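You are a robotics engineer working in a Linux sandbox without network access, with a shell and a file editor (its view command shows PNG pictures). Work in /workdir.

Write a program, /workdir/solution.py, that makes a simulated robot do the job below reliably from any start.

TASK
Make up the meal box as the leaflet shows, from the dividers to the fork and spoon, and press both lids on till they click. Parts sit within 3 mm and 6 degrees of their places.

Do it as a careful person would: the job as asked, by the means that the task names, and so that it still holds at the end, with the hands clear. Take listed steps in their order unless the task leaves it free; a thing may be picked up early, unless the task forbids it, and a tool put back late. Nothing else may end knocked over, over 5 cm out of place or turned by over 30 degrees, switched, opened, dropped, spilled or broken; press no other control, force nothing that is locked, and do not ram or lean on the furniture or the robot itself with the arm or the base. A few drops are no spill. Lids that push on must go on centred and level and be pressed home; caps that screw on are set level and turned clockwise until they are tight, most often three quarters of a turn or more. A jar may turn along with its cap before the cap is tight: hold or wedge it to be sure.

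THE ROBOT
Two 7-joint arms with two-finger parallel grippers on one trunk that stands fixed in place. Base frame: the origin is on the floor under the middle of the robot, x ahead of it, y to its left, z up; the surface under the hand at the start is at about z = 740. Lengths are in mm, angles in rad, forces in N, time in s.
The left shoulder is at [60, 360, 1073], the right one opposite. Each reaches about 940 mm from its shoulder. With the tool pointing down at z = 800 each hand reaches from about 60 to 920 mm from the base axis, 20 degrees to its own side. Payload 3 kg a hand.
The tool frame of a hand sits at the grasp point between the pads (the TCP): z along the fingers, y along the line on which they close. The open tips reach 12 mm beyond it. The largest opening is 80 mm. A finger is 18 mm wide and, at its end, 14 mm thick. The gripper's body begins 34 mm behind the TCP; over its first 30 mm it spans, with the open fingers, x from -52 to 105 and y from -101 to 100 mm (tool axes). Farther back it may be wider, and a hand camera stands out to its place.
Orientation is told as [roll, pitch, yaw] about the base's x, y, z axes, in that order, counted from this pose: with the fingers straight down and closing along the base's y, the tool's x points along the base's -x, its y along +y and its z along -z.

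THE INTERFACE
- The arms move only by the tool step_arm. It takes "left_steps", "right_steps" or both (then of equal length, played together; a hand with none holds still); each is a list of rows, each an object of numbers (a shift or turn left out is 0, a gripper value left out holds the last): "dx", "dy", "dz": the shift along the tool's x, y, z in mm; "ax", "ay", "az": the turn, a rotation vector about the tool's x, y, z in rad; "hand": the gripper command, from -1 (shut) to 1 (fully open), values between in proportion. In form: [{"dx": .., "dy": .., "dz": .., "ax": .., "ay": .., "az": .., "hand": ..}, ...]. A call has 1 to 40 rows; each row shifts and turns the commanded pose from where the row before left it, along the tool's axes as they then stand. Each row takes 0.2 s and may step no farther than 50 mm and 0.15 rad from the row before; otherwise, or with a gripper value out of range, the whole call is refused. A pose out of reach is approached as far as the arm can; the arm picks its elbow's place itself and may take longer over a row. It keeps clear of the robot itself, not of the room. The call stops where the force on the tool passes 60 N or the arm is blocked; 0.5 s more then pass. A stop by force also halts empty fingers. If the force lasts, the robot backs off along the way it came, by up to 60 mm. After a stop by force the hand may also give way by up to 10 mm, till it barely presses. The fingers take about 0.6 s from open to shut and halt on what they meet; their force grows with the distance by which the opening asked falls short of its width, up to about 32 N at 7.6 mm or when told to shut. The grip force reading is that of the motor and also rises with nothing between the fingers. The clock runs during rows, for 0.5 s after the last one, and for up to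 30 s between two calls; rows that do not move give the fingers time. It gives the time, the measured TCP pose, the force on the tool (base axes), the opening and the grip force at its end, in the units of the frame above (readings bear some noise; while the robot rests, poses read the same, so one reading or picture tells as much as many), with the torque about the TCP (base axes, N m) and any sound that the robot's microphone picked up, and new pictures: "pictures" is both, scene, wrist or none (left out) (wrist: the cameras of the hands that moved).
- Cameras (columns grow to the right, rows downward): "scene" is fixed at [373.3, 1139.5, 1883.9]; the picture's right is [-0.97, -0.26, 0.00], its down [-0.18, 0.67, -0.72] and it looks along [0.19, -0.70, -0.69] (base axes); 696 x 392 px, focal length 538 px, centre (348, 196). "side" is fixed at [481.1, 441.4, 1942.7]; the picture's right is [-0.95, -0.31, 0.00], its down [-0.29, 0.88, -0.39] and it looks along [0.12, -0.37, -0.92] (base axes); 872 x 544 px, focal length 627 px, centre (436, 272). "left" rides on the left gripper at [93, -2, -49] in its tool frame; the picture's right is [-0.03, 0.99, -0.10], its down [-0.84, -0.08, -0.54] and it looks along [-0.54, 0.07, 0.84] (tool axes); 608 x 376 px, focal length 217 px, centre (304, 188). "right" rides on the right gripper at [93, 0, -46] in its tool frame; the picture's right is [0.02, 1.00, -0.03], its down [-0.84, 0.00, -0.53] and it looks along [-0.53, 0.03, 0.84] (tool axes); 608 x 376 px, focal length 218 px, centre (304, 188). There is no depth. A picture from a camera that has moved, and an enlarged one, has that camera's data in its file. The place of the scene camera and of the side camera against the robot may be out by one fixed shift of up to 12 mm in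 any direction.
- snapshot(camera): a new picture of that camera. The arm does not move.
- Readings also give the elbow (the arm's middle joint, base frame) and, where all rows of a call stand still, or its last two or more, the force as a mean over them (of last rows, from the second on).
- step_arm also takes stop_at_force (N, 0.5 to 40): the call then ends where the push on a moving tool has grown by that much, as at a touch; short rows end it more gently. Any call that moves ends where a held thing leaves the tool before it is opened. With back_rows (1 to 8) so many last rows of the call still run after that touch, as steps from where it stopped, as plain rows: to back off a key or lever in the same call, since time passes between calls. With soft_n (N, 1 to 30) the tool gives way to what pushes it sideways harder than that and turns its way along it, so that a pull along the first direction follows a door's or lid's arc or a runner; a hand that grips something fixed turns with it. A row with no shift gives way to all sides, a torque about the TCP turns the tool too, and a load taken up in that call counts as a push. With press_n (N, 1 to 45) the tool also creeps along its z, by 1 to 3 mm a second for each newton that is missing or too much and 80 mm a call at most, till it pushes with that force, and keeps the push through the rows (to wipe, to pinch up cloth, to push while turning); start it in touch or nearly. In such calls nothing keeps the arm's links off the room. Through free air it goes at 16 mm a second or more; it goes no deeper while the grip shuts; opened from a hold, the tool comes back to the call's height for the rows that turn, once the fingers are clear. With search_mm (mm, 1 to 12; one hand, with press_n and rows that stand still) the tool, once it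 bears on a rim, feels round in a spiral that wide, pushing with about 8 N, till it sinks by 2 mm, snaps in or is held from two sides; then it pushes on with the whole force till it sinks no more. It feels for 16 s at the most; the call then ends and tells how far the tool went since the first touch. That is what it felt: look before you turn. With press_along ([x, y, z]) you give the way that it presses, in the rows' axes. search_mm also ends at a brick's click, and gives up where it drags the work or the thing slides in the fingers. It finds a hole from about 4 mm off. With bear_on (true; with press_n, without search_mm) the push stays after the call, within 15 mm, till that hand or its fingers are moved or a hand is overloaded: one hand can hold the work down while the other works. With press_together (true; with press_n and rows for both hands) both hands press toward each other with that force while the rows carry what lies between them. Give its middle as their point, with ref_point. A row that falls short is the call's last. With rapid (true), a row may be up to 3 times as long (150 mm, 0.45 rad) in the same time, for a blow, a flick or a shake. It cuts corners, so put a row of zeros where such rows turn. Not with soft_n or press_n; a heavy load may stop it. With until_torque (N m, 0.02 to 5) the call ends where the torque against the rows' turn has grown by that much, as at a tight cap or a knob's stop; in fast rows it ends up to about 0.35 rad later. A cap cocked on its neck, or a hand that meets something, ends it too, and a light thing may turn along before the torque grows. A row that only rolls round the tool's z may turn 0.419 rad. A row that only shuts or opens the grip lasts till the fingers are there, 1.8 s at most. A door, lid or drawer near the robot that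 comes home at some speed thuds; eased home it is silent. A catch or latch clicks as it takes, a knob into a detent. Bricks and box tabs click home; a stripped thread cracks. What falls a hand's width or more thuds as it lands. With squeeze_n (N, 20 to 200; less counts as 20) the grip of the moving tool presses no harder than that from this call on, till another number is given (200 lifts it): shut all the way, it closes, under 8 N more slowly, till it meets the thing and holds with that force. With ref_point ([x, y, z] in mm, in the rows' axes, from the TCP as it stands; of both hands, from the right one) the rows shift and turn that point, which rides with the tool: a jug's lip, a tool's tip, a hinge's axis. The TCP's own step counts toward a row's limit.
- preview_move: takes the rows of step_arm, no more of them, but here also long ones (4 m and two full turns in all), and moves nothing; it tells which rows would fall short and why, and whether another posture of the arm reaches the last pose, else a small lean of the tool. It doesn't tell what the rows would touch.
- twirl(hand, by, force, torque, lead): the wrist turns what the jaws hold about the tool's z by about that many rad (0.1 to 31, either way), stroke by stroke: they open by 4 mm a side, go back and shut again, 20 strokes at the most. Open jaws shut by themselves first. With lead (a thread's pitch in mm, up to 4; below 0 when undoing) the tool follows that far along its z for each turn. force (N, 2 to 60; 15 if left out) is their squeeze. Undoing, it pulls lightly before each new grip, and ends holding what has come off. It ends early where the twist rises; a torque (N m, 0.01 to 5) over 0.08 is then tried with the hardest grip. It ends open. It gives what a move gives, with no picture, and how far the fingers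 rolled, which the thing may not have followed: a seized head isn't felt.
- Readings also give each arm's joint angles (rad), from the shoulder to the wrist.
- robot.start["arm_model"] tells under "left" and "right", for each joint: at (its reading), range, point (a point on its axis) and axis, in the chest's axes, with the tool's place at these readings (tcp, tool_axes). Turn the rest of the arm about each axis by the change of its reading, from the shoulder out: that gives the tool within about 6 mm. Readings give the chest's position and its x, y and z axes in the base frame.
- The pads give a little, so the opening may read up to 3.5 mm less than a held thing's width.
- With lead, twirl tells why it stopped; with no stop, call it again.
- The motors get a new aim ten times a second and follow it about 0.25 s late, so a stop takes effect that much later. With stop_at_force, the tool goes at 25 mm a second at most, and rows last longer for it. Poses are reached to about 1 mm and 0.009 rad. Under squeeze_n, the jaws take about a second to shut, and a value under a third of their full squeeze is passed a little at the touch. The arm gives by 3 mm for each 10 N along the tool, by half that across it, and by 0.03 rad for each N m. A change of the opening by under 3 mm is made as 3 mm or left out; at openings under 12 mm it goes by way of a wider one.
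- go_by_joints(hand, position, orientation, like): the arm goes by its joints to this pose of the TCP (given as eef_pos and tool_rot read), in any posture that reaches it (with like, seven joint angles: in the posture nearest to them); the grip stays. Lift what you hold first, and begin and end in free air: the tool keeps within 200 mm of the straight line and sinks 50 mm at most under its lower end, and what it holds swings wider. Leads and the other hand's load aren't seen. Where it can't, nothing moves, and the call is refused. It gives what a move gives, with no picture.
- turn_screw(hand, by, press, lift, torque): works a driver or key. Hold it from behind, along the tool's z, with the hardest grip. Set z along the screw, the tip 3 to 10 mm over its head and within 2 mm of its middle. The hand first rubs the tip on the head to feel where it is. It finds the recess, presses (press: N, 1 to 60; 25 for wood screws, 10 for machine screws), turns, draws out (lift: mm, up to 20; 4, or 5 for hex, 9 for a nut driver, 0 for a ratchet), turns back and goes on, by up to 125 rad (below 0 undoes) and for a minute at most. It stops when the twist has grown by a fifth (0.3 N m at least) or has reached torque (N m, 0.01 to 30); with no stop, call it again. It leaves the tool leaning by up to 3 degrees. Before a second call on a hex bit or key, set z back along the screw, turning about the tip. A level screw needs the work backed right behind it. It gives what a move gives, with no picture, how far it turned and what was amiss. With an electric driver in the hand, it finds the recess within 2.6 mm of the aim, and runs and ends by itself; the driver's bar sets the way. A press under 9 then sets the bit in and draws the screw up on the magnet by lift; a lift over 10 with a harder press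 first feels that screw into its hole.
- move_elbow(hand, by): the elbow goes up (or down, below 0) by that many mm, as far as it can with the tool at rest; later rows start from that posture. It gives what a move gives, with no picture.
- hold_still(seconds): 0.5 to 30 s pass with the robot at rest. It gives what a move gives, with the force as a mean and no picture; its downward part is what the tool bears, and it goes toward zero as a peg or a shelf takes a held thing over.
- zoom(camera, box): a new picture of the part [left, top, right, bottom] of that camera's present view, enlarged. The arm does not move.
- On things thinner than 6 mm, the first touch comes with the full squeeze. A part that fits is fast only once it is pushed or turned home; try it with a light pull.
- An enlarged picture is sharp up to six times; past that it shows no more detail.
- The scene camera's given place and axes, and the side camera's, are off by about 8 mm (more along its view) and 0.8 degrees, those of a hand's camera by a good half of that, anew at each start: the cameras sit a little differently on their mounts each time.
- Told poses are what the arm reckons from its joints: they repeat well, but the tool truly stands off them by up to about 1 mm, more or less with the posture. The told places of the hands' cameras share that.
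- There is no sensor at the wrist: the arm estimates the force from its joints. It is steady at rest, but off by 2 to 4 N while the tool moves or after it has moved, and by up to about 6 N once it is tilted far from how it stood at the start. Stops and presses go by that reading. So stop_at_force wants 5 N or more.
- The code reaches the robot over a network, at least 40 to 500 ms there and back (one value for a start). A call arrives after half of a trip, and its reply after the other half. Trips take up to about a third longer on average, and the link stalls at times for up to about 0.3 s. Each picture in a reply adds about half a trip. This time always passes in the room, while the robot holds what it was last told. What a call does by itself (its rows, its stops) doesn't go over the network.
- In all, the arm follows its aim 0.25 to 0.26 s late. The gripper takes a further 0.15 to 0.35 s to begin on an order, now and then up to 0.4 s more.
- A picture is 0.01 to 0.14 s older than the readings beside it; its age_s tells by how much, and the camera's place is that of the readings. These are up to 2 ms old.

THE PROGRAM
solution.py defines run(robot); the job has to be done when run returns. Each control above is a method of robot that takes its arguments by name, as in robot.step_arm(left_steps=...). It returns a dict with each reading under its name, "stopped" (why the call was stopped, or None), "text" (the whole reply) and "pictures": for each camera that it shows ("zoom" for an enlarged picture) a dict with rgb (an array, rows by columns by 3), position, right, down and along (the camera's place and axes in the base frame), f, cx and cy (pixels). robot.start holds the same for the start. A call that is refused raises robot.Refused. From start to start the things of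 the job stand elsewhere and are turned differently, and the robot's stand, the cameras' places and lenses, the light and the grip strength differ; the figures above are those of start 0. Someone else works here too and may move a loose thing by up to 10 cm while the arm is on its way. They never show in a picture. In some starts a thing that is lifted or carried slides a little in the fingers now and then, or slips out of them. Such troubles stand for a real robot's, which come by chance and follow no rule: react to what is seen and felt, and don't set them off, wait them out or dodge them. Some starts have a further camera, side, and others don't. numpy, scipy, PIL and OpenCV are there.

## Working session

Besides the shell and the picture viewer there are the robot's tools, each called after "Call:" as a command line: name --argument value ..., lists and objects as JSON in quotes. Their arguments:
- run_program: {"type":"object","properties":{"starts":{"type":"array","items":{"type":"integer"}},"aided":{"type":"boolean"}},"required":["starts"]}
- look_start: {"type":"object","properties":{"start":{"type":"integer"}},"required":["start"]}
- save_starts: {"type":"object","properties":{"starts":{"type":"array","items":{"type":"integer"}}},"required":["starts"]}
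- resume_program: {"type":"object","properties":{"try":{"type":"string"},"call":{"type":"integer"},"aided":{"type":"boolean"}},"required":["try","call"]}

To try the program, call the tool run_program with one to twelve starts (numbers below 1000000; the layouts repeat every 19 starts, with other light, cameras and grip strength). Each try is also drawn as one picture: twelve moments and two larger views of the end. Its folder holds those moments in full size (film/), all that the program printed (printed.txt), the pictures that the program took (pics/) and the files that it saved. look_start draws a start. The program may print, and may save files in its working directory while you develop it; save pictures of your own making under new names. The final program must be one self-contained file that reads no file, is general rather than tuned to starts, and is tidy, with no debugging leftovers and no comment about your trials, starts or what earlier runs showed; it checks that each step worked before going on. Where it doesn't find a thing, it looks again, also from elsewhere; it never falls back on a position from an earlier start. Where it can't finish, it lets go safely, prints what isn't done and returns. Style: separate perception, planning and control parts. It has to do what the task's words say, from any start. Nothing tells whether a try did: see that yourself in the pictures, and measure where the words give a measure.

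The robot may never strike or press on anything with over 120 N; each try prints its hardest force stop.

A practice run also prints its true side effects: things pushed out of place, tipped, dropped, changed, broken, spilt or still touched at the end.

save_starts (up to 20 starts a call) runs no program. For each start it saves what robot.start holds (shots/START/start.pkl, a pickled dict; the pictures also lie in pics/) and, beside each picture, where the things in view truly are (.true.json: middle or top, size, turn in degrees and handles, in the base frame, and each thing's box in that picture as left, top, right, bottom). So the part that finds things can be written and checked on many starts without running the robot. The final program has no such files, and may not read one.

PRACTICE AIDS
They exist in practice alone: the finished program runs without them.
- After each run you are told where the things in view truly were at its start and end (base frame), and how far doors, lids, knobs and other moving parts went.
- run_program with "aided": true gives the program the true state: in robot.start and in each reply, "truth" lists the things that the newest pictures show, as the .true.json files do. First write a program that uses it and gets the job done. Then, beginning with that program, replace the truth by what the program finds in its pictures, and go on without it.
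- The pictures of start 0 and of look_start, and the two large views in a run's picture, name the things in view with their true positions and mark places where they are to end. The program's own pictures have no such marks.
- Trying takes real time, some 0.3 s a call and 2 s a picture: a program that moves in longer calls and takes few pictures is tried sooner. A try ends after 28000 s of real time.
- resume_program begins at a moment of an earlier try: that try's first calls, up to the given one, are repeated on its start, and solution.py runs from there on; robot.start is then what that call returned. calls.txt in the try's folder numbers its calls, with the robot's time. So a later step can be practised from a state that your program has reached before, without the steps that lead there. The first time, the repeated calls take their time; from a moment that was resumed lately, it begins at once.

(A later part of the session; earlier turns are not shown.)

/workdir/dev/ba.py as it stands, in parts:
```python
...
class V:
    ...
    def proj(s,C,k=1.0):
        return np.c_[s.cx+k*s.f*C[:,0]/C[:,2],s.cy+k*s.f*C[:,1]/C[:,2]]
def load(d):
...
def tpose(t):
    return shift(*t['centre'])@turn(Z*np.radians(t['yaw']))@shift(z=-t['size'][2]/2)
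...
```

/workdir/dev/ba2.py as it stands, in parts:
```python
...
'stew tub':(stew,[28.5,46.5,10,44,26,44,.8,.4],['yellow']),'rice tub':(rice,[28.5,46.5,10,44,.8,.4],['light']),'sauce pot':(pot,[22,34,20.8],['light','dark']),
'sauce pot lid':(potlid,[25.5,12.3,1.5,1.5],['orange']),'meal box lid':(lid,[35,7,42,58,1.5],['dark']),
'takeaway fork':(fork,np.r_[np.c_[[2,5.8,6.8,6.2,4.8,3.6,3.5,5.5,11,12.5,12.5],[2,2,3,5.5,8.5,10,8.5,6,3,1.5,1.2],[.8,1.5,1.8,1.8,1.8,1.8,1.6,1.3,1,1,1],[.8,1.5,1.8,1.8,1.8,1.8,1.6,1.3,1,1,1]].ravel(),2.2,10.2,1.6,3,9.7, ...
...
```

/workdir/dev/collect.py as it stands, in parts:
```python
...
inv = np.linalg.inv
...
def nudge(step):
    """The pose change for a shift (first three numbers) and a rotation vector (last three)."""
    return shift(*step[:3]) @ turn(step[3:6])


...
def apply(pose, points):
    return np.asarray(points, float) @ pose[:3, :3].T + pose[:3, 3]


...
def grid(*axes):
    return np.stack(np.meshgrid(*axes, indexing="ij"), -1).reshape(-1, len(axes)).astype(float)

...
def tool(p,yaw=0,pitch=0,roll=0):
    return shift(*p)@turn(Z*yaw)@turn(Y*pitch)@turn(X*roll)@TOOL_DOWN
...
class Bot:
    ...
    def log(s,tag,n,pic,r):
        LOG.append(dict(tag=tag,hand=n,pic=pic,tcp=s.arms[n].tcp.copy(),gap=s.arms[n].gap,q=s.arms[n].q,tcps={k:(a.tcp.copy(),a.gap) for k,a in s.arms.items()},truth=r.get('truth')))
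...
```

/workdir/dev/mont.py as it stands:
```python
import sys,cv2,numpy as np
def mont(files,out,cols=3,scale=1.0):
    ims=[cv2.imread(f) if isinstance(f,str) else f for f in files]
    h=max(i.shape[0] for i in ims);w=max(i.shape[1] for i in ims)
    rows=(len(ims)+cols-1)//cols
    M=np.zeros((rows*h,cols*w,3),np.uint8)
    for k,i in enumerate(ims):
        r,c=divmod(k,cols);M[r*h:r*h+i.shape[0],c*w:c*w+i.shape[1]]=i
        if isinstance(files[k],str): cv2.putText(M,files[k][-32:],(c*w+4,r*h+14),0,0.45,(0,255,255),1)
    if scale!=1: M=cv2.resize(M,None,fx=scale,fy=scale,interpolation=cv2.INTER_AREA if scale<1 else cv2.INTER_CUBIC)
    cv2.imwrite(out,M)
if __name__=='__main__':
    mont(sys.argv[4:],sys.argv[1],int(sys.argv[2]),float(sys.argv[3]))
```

View /workdir/view/a.png

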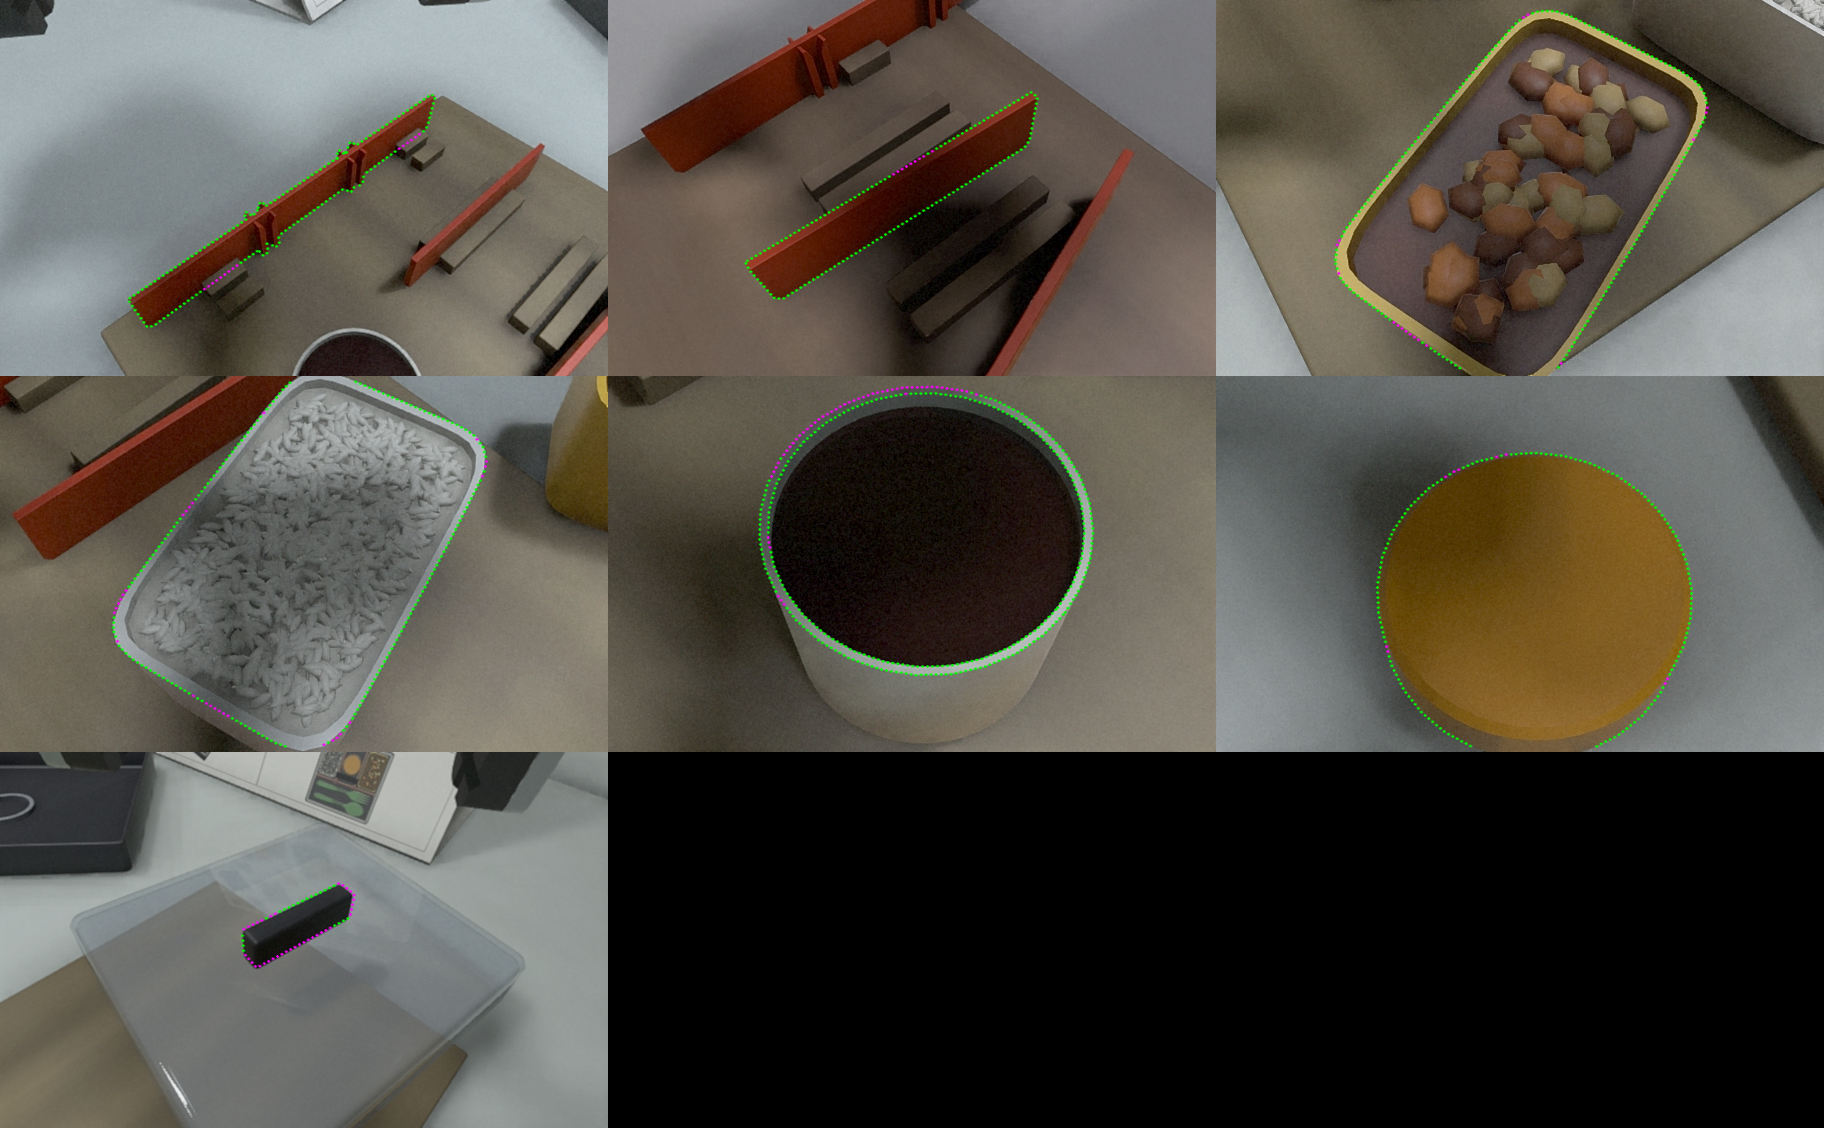

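View /workdir/view/b.png

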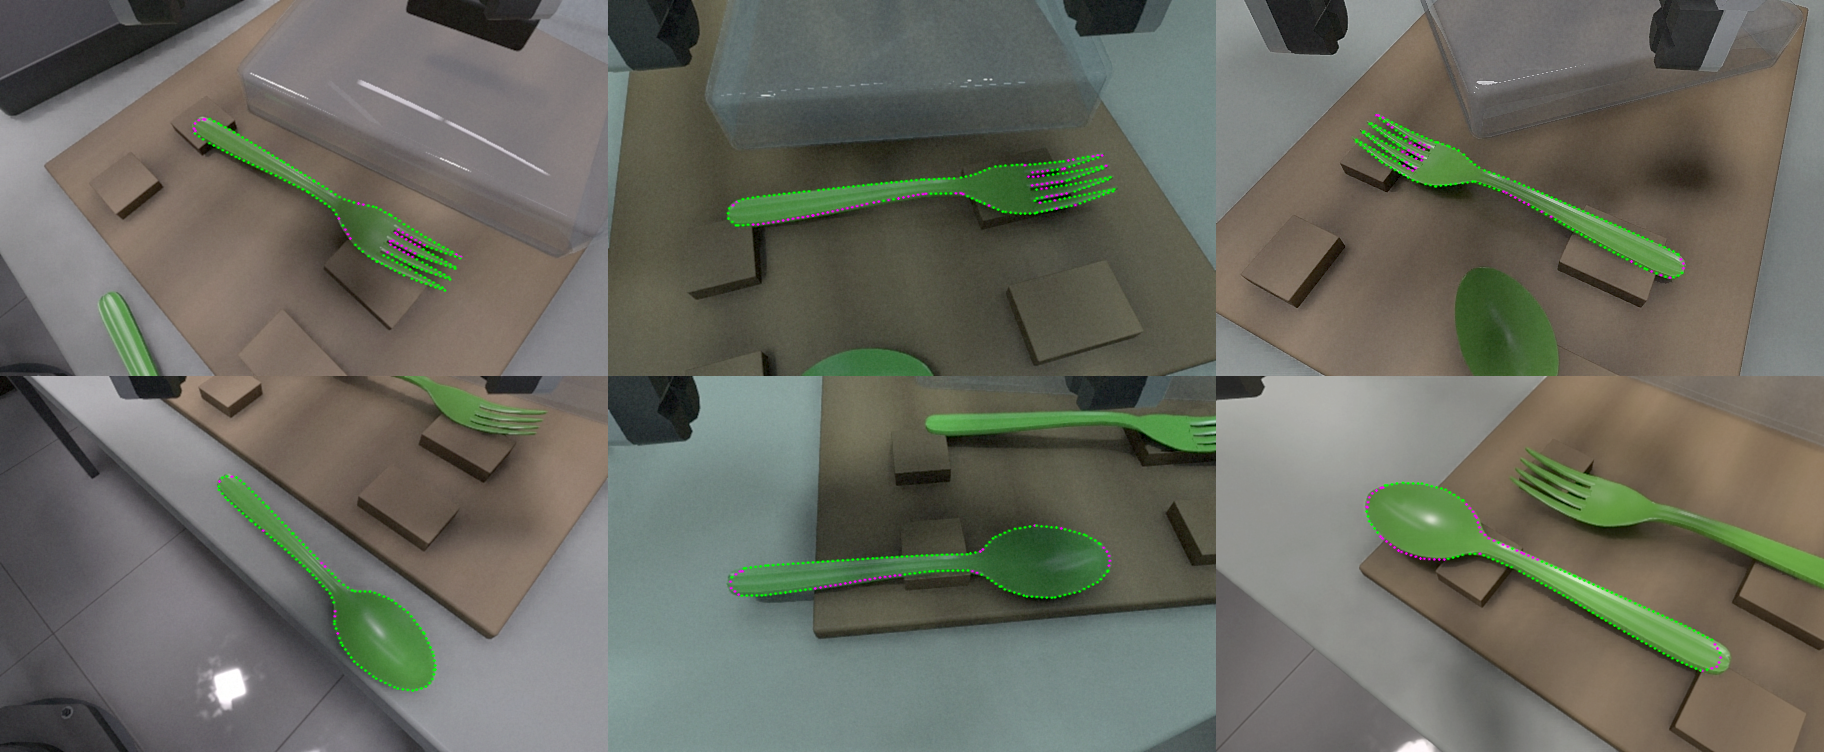

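```bash
cd /workdir/dev; export OMP_NUM_THREADS=1; sed -i 's/\[35,7,42,58,1.5\]/[35,7,36,58,2]/' ba2.py; python3 ba2.py 'meal box lid'; cat > col.py <<'E'
from ba import *
np.set_printoptions(precision=2,suppress=True,linewidth=170)
cal=pickle.load(open('ba1.pkl','rb'))
dirs=sorted(glob.glob('../runs/005_*')+glob.glob('../runs/006_*'))
pts={'long divider':[(x,0,17) for x in(-70,-50,0,50,70)],'sauce pot lid':[(0,0,12),(10,0,12),(-10,0,12)],'stew tub':[(27.4,0,43.7),(-27.4,0,43.7),(0,45.3,43.7),(0,-45.3,43.7)],'rice tub':[(0,0,40),(10,20,40),(-10,-20,40)],'sauce pot':[(0,0,30)],'meal box lid':[(0,0,52),(20,0,52)],'meal box':[(60,0,3),(-60,0,3),(0,-50,3)],'takeaway fork':[(-60,0,4),(40,0,3)],'meal lid board':[(0,-100,9),(0,-60,9)],'stew in':[(0,0,40),(10,20,40),(-10,-20,40),(18,35,40)]}
S={k:[] for k in pts};TB=[]
for d in dirs:
    vs,mount,th=load(d); th['stew in']=th['stew tub']
    for v in vs:
        if v.tag!='survey': continue
        W=inv(v.tool@mount[v.hand]@nudge(cal[(d,v.hand)])); z0=th['meal box']['foot_top_z'][0]
        im=cv2.GaussianBlur(v.rgb.astype(np.float32),(0,0),.7)
        def samp(P):
            C=apply(W,P);C=C[C[:,2]>50];p=np.round(v.proj(C)).astype(int);ok=(p[:,0]>0)&(p[:,0]<608)&(p[:,1]>0)&(p[:,1]<260);return np.log(im[p[ok,1],p[ok,0]]+8)
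        g=samp(grid(np.arange(620,1000,15),np.arange(-500,560,15),[z0])); g=g[np.ptp(g,axis=1)<.3]; g=g[g.mean(1)>np.percentile(g.mean(1),40)]; tb=np.median(g,0);TB.append(tb)
        for k,P in pts.items():
            if k not in th or th[k]['tilt']>3: continue
            S[k]+=list(samp(apply(tpose(th[k]),np.array(P)*cal[(d,'s')][0]))-tb)
A=np.array([[1,-1,0],[0,1,-1],[1/3,1/3,1/3]]).T
print('table',np.percentile(np.array(TB)@A,[0,5,50,95,100],axis=0).T)
for k in S:
    a=np.array(S[k])@A; print('%-15s'%k,len(a),*np.percentile(np.c_[a,np.degrees(np.arctan2(a[:,1],a[:,0])),np.hypot(a[:,0],a[:,1])],[2,10,50,90,98],axis=0).T)
E
python3 col.py; cd ..; python3 - <<'E'
import sys,pickle,glob;sys.path.insert(0,'dev')
from mont import *
ims=[]
for s,i in((4,4),(5,6),(6,2),(7,4),(8,7),(9,4),(11,4),(16,4),(17,5)):
    L=pickle.load(open(f'runs/006_start{s}/log.pkl','rb')); ims.append(L[i]['pic']['rgb'][::-1,::-1,::-1].copy())
    print(s,{(t['name'],tuple(t['centre']),t['yaw']) for l in L for t in l['truth'] if 'leaflet' in t['name']})
mont(ims,'view/a.png',3)
E
```

```text
meal box lid [34.7   6.72 36.08 57.77  2.13] pose [-0.01  0.07 -0.  ] [0.36 0.42 0.24]
table [[-0.16 -0.15 -0.07  0.02  0.04]
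 [-0.1  -0.05  0.01  0.13  0.15]
 [ 4.47  4.65  4.91  5.12  5.22]]
long divider    223 [0.65 0.76 1.05 1.4  1.51] [-0.16 -0.12  0.04  0.34  0.47] [-1.76 -1.58 -1.15 -0.57 -0.24] [-9.37 -6.91  1.81 18.28 23.39] [0.66 0.77 1.07 1.41 1.51]
sauce pot lid   119 [0.4  0.44 0.54 0.65 0.73] [0.25 0.37 0.77 1.23 1.4 ] [-0.63 -0.56 -0.27 -0.05  0.14] [27.46 34.89 53.85 67.7  69.62] [0.52 0.62 0.96 1.37 1.55]
stew tub        197 [-0.04  0.13  0.18  0.24  0.44] [-0.01  0.27  0.47  0.68  0.91] [-0.81 -0.49 -0.06  0.22  0.3 ] [-159.92   58.09   68.9    74.37   82.96] [0.02 0.32 0.51 0.72 0.94]
rice tub        191 [0.01 0.03 0.05 0.08 0.21] [-0.01 -0.01  0.02  0.05  0.12] [-0.8  -0.22  0.24  0.47  0.58] [-12.76  -7.26  17.85  48.68  75.25] [0.03 0.04 0.06 0.08 0.24]
sauce pot       57 [0.14 0.23 0.54 0.68 0.75] [-0.25 -0.11  0.01  0.2   0.27] [-2.37 -2.21 -1.89 -1.07 -0.45] [-21.4  -16.71   1.68  26.25  41.6 ] [0.14 0.25 0.54 0.7  0.77]
meal box lid    59 [-0.03 -0.02  0.04  0.06  0.08] [-0.17 -0.13 -0.09 -0.05 -0.04] [-1.57 -1.48 -1.09 -0.85 -0.77] [-109.58 -100.29  -67.45  -51.98  -44.79] [0.04 0.06 0.09 0.14 0.17]
meal box        223 [-0.06 -0.02  0.03  0.06  0.09] [-0.14 -0.13 -0.08 -0.04 -0.01] [-1.97 -1.58 -1.17 -0.86 -0.51] [-130.32 -102.26  -72.21  -51.46  -11.71] [0.03 0.05 0.09 0.13 0.16]
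takeaway fork   106 [-0.69 -0.62 -0.48 -0.28 -0.22] [0.33 0.43 0.7  0.98 1.05] [-0.78 -0.6  -0.23  0.08  0.36] [118.15 119.26 124.48 129.34 133.25] [0.4  0.51 0.85 1.15 1.23]
meal lid board  142 [-0.52 -0.36  0.16  0.21  0.22] [0.12 0.15 0.24 0.57 0.83] [-0.92 -0.61 -0.3  -0.09 -0.  ] [ 30.84  39.72  54.38 121.64 127.8 ] [0.19 0.23 0.29 0.66 0.95]
stew in         204 [-0.03  0.19  0.29  0.47  0.56] [-0.02  0.04  0.36  0.55  0.79] [-1.21 -0.92 -0.5  -0.04  0.27] [-157.62    9.91   50.11   63.56   75.14] [0.02 0.28 0.47 0.69 0.94]
4 {('meal box leaflet', (1092.0, 228.0, 873.0), -103.0)}
5 {('meal box leaflet', (1110.0, -57.0, 869.0), -96.0)}
6 {('meal box leaflet', (1130.0, 158.0, 869.0), -73.0)}
7 {('meal box leaflet', (1158.0, 61.0, 874.0), -82.0)}
8 {('meal box leaflet', (1102.0, -66.0, 868.0), -95.0)}
9 {('meal box leaflet', (1117.0, -52.0, 880.0), -90.0)}
11 {('meal box leaflet', (1128.0, -206.0, 864.0), -111.0)}
16 {('meal box leaflet', (1085.0, 147.0, 867.0), -72.0)}
17 {('meal box leaflet', (1121.0, 80.0, 875.0), -94.0)}
```

View /workdir/view/a.png

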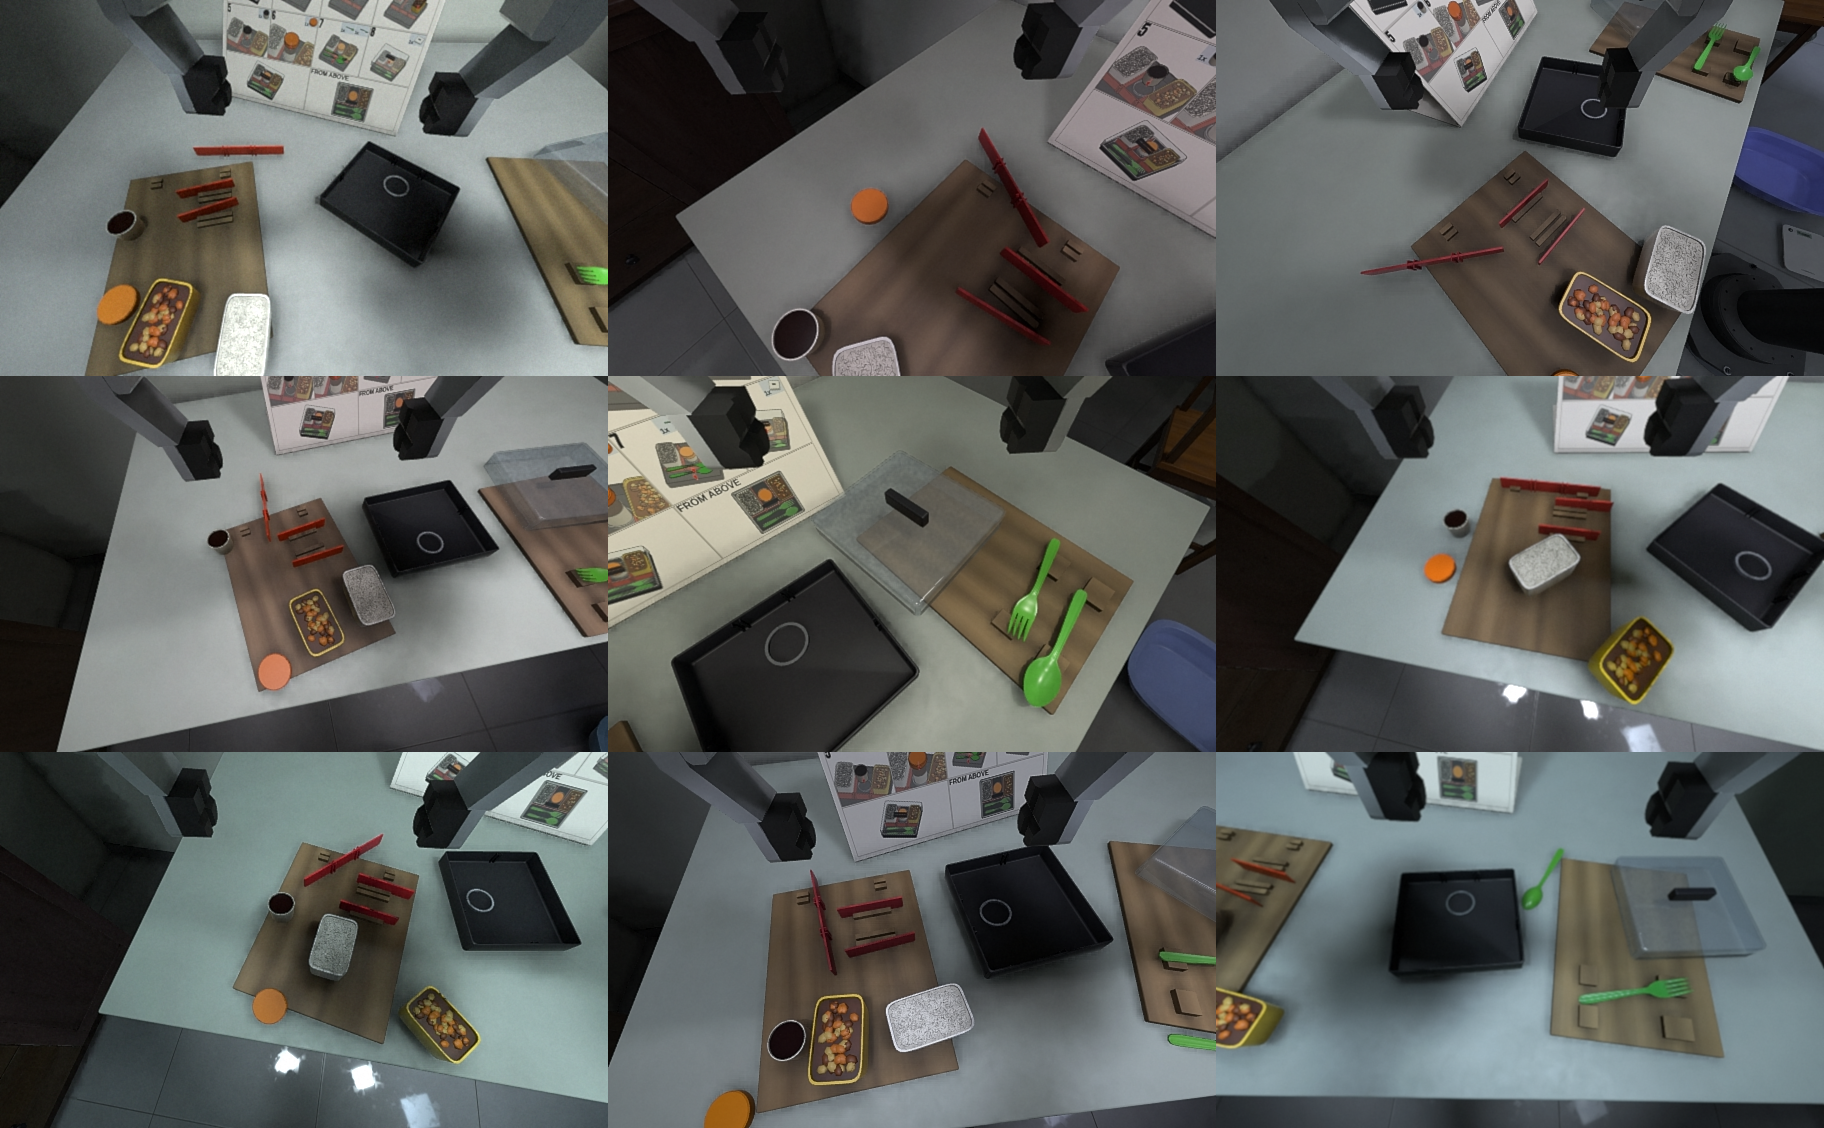

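```bash
cd /workdir; ls; ls dev src runs shots | head -100; cat src/00_geometry.py
```

```text
dev
pics
runs
shots
solution.py
src
start0
view
dev:
ba.py
ba1.pkl
ba1.py
ba1.txt
ba2.py
base.py
col.py
collect.py
ctl0.py
leaf.py
mont.py
showlog.py
summ.py

runs:
002_start0
003_start0
004_start0
005_start0
005_start1
005_start2
005_start3
006_start10
006_start11
006_start12
006_start14
006_start16
006_start17
006_start4
006_start5
006_start6
006_start7
006_start8
006_start9

shots:
0
1
10
11
12
13
14
15
16
17
18
19
2
3
4
5
6
7
8
9

src:
00_geometry.py
"""Makes up the meal box of the leaflet with a two-armed robot.

Parts of this file: geometry, shapes, perception, planning, control and the job itself.
Lengths are in mm, angles in rad, forces in N; poses are 4 x 4 matrices in the base frame.
"""
import itertools
from dataclasses import dataclass, field, replace

import cv2
import numpy as np
from scipy.spatial.transform import Rotation


# ======================================================================================
# Geometry
# ======================================================================================

X, Y, Z = np.eye(3)
TOOL_DOWN = np.diag([-1.0, 1.0, -1.0, 1.0])
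norm = np.linalg.norm
inv = np.linalg.inv


def shift(x=0.0, y=0.0, z=0.0):
    pose = np.eye(4)
    pose[:3, 3] = x, y, z
    return pose


def turn(vector):
    pose = np.eye(4)
    pose[:3, :3] = cv2.Rodrigues(np.asarray(vector, float))[0]
    return pose


def rotvec(pose):
    return Rotation.from_matrix(pose[:3, :3]).as_rotvec()


def nudge(step):
    """The pose change for a shift (first three numbers) and a rotation vector (last three)."""
    return shift(*step[:3]) @ turn(step[3:6])


def difference(a, b):
    """Shift and rotation vector from pose a to pose b, in a's axes."""
    change = inv(a) @ b
    return np.r_[change[:3, 3], rotvec(change)]


def apply(pose, points):
    return np.asarray(points, float) @ pose[:3, :3].T + pose[:3, 3]


def raised(pose, height):
    return shift(z=height) @ pose


def at_height(pose, z):
    return raised(pose, z - pose[2, 3])


def wrap(angle):
    return (angle + np.pi) % (2 * np.pi) - np.pi


def bearing(vector):
    return float(np.arctan2(vector[1], vector[0]))


def swing(a, b):
    """Rotation vector of the shortest turn that takes the unit vector a to b."""
    axis = np.cross(a, b)
    return axis / max(norm(axis), 1e-12) * np.arctan2(norm(axis), np.dot(a, b))


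def tilt(pose):
    return float(np.arccos(np.clip(pose[2, 2], -1, 1)))


def grid(*axes):
    return np.stack(np.meshgrid(*axes, indexing="ij"), -1).reshape(-1, len(axes)).astype(float)
```

```bash
cd /workdir; cat dev/ba.py; cat dev/ba1.py
```

```text
"""offline joint fit of shapes, mounts and poses"""
import sys,pickle,glob,json
sys.path.insert(0,'/workdir/dev')
exec(open('/workdir/src/00_geometry.py').read())
from mont import mont
def campose(c):
    T=shift(*c['position']); U,_,V=np.linalg.svd(np.stack([c['right'],c['down'],c['along']],1)); T[:3,:3]=U@V; return T
def rrect(a,b,r,z,n=5):
    t=np.linspace(0,np.pi/2,n); out=[]
    for k,(sx,sy) in enumerate(((1,1),(-1,1),(-1,-1),(1,-1))):
        out.append(np.c_[sx*(a-r)+r*np.cos(t+k*np.pi/2),sy*(b-r)+r*np.sin(t+k*np.pi/2),np.full(n,z)])
    return np.vstack(out)
def circ(r,z,y=0,n=32):
    t=np.arange(n)*2*np.pi/n; return np.c_[r*np.cos(t),y+r*np.sin(t),np.full(n,z)]
class V:
    def __init__(s,l,mount):
        c=l['pic']; s.rgb=c['rgb']; s.f=c['f'];s.cx=c['cx']-.5;s.cy=c['cy']-.5;s.hand=l['hand'];s.tag=l['tag'];s.gap=l['gap']
        s.tool=campose(c)@inv(mount[s.hand]); s.l=l
    def proj(s,C,k=1.0):
        return np.c_[s.cx+k*s.f*C[:,0]/C[:,2],s.cy+k*s.f*C[:,1]/C[:,2]]
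def load(d):
    L=pickle.load(open(d+'/log.pkl','rb')); mount={}
    for h in('left','right'):
        Ms=[inv(l['tcp'])@campose(l['pic']) for l in L if l['hand']==h]
        mount[h]=Ms[0]@nudge(np.median([difference(Ms[0],M) for M in Ms],0))
    th={}
    for l in L:
        for t in l['truth']: 
            k=t['name']
            if k=='short divider' and k in th and norm(np.subtract(th[k]['centre'],t['centre']))>10: k+='2'
            th[k]=t
    return [V(l,mount) for l in L],mount,th
def tpose(t):
    return shift(*t['centre'])@turn(Z*np.radians(t['yaw']))@shift(z=-t['size'][2]/2)
TONE={'dark':(-.33,-.34,-.33),'light':(.33,.34,.33),'red':(1,-1,0),'orange':(1,0,-1),'yellow':(0,1,-1),'green':(-.7,1,-.3)}
def contour(v,C,sizes,spacing=5):
    uv=v.proj(C); I=[];J=[];T=[];N=[];o=0
    if C[:,2].min()<10: return None
    m=np.zeros(v.rgb.shape[:2],np.uint8)
    for n in sizes:
        h=cv2.convexHull(uv[o:o+n].astype(np.float32),returnPoints=False)[:,0]+o;o+=n
        cv2.fillConvexPoly(m,np.round(uv[h]*16).astype(np.int32),1,shift=4)
        h2=np.roll(h,-1); e=uv[h2]-uv[h]; l=norm(e,axis=1)+1e-9; cum=np.r_[0,np.cumsum(l)]
        s=np.arange(spacing/2,cum[-1],spacing); k=np.searchsorted(cum,s)-1
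        I.append(h[k]);J.append(h2[k]);t=(s-cum[k])/l[k]
        za,zb=C[h[k],2],C[h2[k],2];T.append(t*za/(t*za+(1-t)*zb));N.append(np.c_[e[k,1],-e[k,0]]/l[k,None])
    I,J,T,N=map(np.concatenate,(I,J,T,N)); p=v.proj(C[I]*(1-T[:,None])+C[J]*T[:,None])
    H,W=m.shape; ok=(p[:,0]>5)&(p[:,0]<W-6)&(p[:,1]>5)&(p[:,1]<H-6)
    q=np.round(p+2*N).astype(int); ok[ok]=m[q[ok,1],q[ok,0]]==0
    return I[ok],J[ok],T[ok],N[ok],p[ok]
def edges(v,p,N,tone,L):
    t=np.arange(-L-3,L+4,1.0); Tn=np.c_[-N[:,1],N[:,0]]; im=v.rgb.astype(np.float32)
    prof=0
    for o in(-1.5,0,1.5):
        q=(p[:,None]+t[None,:,None]*N[:,None]+o*Tn[:,None]).astype(np.float32)
        prof=prof+cv2.remap(im,q[...,0],q[...,1],cv2.INTER_LINEAR,borderMode=cv2.BORDER_REPLICATE)/3
    S=np.log(prof+10)@np.array(TONE[tone]) if tone!='dark' else 2*np.log(prof+100)@np.array(TONE[tone])
    r=(S[:,1:-5]+S[:,2:-4]-S[:,4:-2]-S[:,5:-1])/2
    k=np.argmax(r*np.exp(-.5*(t[3:-3]/L)**2),1); n=np.arange(len(p))
    w=prof[n[:,None],k[:,None]+np.arange(7)]
    d=w[:,1]-w[:,5]; g=np.maximum(-(np.diff(w,axis=1)*d[:,None]).sum(2),0)**2+1e-9
    off=t[3:-3][k]+(g*(np.arange(6)-2.5)).sum(1)/g.sum(1)
    return off,r[n,k]
class Problem:
    def __init__(s): s.x={};s.prior={};s.terms=[]
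    def var(s,k,x0,sig):
        if k not in s.x: s.x[k]=np.array(x0,float).ravel().copy(); s.prior[k]=(s.x[k].copy(),np.broadcast_to(sig,s.x[k].shape).astype(float))
        return k
    def add(s,v,keys,fn,tone,name=''):  # fn(*values)->(list of pieces in camera frame, focal factor)
        s.terms.append((v,keys,fn,tone,name))
    def solve(s,Ls,mm=None,verbose=False):
        ks=list(s.x); off=np.r_[0,np.cumsum([len(s.x[k]) for k in ks])]; ix={k:np.arange(off[i],off[i+1]) for i,k in enumerate(ks)}
        for L0 in Ls:
            H=np.zeros((off[-1],off[-1]));g=np.zeros(off[-1]);s.stat=[]
            for k in ks:
                x0,sg=s.prior[k]; H[ix[k],ix[k]]+=1/sg**2; g[ix[k]]+=(x0-s.x[k])/sg**2
            for v,keys,fn,tone,name in s.terms:
                vals=[s.x[k] for k in keys]; P=fn(*vals); C=np.vstack(P)
                c=contour(v,C,[len(a) for a in P])
                if c is None or len(c[0])<3: continue
                I,J,T,N,p=c; ppm=v.f/np.median(C[:,2]); L=int(max(2,min(90,L0*ppm)))
                d,r=edges(v,p,N,tone,L)
                w=np.clip((r-0.08)/0.2,0,1)/(1+(d/(0.25*L+.2))**2)**2/(0.5+0.2*L)**2/4
                Jm=[]
                for a,k in enumerate(keys):
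                    for j in range(len(vals[a])):
                        vv=list(vals);vv[a]=vals[a].copy();vv[a][j]+=1e-4; C2=np.vstack(fn(*vv))
                        Jm.append(((v.proj(C2[I]*(1-T[:,None])+C2[J]*T[:,None])-p)*N).sum(1)/1e-4)
                Jm=np.array(Jm).T; idx=np.concatenate([ix[k] for k in keys])
                H[np.ix_(idx,idx)]+=Jm.T@(w[:,None]*Jm); g[idx]+=Jm.T@(w*d)
                s.stat.append((v,name,p,N,d,r))
            dx=np.linalg.solve(H,g)
            for k in ks: s.x[k]+=dx[ix[k]]
        Cv=np.sqrt(np.diag(inv(H))); s.sd={k:Cv[ix[k]] for k in ks}
    def draw(s,v,k=1):
        im=(255*(v.rgb[...,::-1]/255.)**.7).astype(np.uint8); im=cv2.resize(im,None,fx=k,fy=k,interpolation=cv2.INTER_CUBIC)
        for vv,name,p,N,d,r in s.stat:
            if vv is v:
                for a,dd,rr in zip(p,d,r): cv2.circle(im,tuple(np.round(((a+.5)*k-.5)*16).astype(int)),12,(0,255,0) if abs(dd)<1 and rr>.1 else (255,0,255),-1,cv2.LINE_AA,4)
        return im[::-1,::-1].copy()
def box_shape(q):
    b,r,h,rt,rb,tap,ry,ro,ri,rz=q; a=98
    P=[rrect(a-rt*(1-np.cos(t)),b-rt*(1-np.cos(t)),r-rt*(1-np.cos(t)),h-rt+rt*np.sin(t)) for t in(0,.52,1.05,1.57)]
    P+=[rrect(a-tap-rb*(1-np.cos(t)),b-tap-rb*(1-np.cos(t)),max(.3,r-rb*(1-np.cos(t))),rb-rb*np.sin(t)) for t in(0,.52,1.05,1.57)]
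    return [np.vstack(P)],[circ(ro,rz,ry)],[circ(ri,rz,ry)]
def pad_shape(q,gap,sgn):
    w,top,tip,r,th,g0=q; t=np.linspace(0,np.pi/2,4)
    xz=np.vstack([[[w,top],[-w,top]],np.c_[w-r+r*np.cos(t),tip-r+r*np.sin(t)],np.c_[-(w-r+r*np.cos(t)),tip-r+r*np.sin(t)]])
    return [np.vstack([np.c_[xz[:,0],np.full(len(xz),sgn*(gap/2+y)),xz[:,1]] for y in(g0,th)])]
def lens(P,k):
    out=[]
    for C in P:
        r2=(C[:,0]**2+C[:,1]**2)/C[:,2]**2; m=1+k[0]+k[1]*r2
        out.append(np.c_[C[:,0]*m,C[:,1]*m,C[:,2]])
    return out
from ba import *
np.set_printoptions(precision=3,suppress=True,linewidth=170)
pr=Problem(); D={}
pr.var('box',[90,5.7,30,1,2.8,0,36,24.7,21.3,9],[1,2,.05,.5,2,1,2,2,2,2]); pr.var('pad',[9,-5.3,12,5.5,9,0],[1,2,2,2,1,.3])
for d in sys.argv[1:]:
    vs,mount,th=D[d]=load(d); T0=tpose(th['meal box'])
    pr.var((d,'box'),np.zeros(6),[3,3,3,.001,.001,.02]); pr.var((d,'s'),th['meal box']['size'][0]/196,.02)
    for h in mount: pr.var((d,h),np.zeros(6),[3,3,8,.006,.006,.006]); pr.var((d,h,'k'),[0,0],[.0002,.0002])
    for i,v in enumerate(vs):
        M=mount[v.hand]
        if v.tag in('survey','meal box'):
            pr.var((d,i),np.zeros(6),[.3]*3+[.001]*3)
            for g,tone in enumerate(('dark','light','dark')):
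                pr.add(v,['box',(d,'box'),(d,'s'),(d,v.hand),(d,i),(d,v.hand,'k')],lambda q,b,s,m,e,k,v=v,M=M,g=g,T0=T0:lens([apply(inv(v.tool@nudge(e)@M@nudge(m))@T0@nudge(b),P*s) for P in box_shape(q)[g]],k),tone,g)
        if v.tag in('f80','f20'):
            for sg in(1,-1): pr.add(v,['pad',(d,v.hand),(d,v.hand,'k')],lambda q,m,k,v=v,M=M,sg=sg:lens([apply(inv(M@nudge(m)),P) for P in pad_shape(q,v.gap,sg)],k),'dark','pad')
allt=pr.terms; pri=dict(pr.prior)
for k in pr.prior:
    if k in('box','pad') or k[-1]=='k': pr.prior[k]=(pri[k][0],pri[k][1]*.01)
pr.terms=[t for t in allt if t[4]=='pad']; pr.solve([8,8,5,5,3,2]); pr.terms=[t for t in allt if t[4] in(0,'pad')]; pr.solve([6,4,2])
pr.terms=allt; pr.solve([2,1.5]); pr.prior=pri; pr.solve([1.5,1,1,.6,.6,.4,.4])
for k in pr.x:
    if isinstance(k,str) or isinstance(k[1],str): print(k,pr.x[k]*([1,1,1,1e3,1e3,1e3] if len(pr.x[k])==6 and k!='pad' else 1),pr.sd[k])
E=np.array([pr.x[k] for k in pr.x if not isinstance(k,str) and isinstance(k[1],int)]);print('view err',E.std(0)*[1,1,1,1e3,1e3,1e3])
vs=D[sys.argv[1]][0]; mont([pr.draw(vs[i]) for i in(4,8,10,12,13,16)],'/workdir/view/a.png',3)
pickle.dump(pr.x,open('/workdir/dev/ba1.pkl','wb'))
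```

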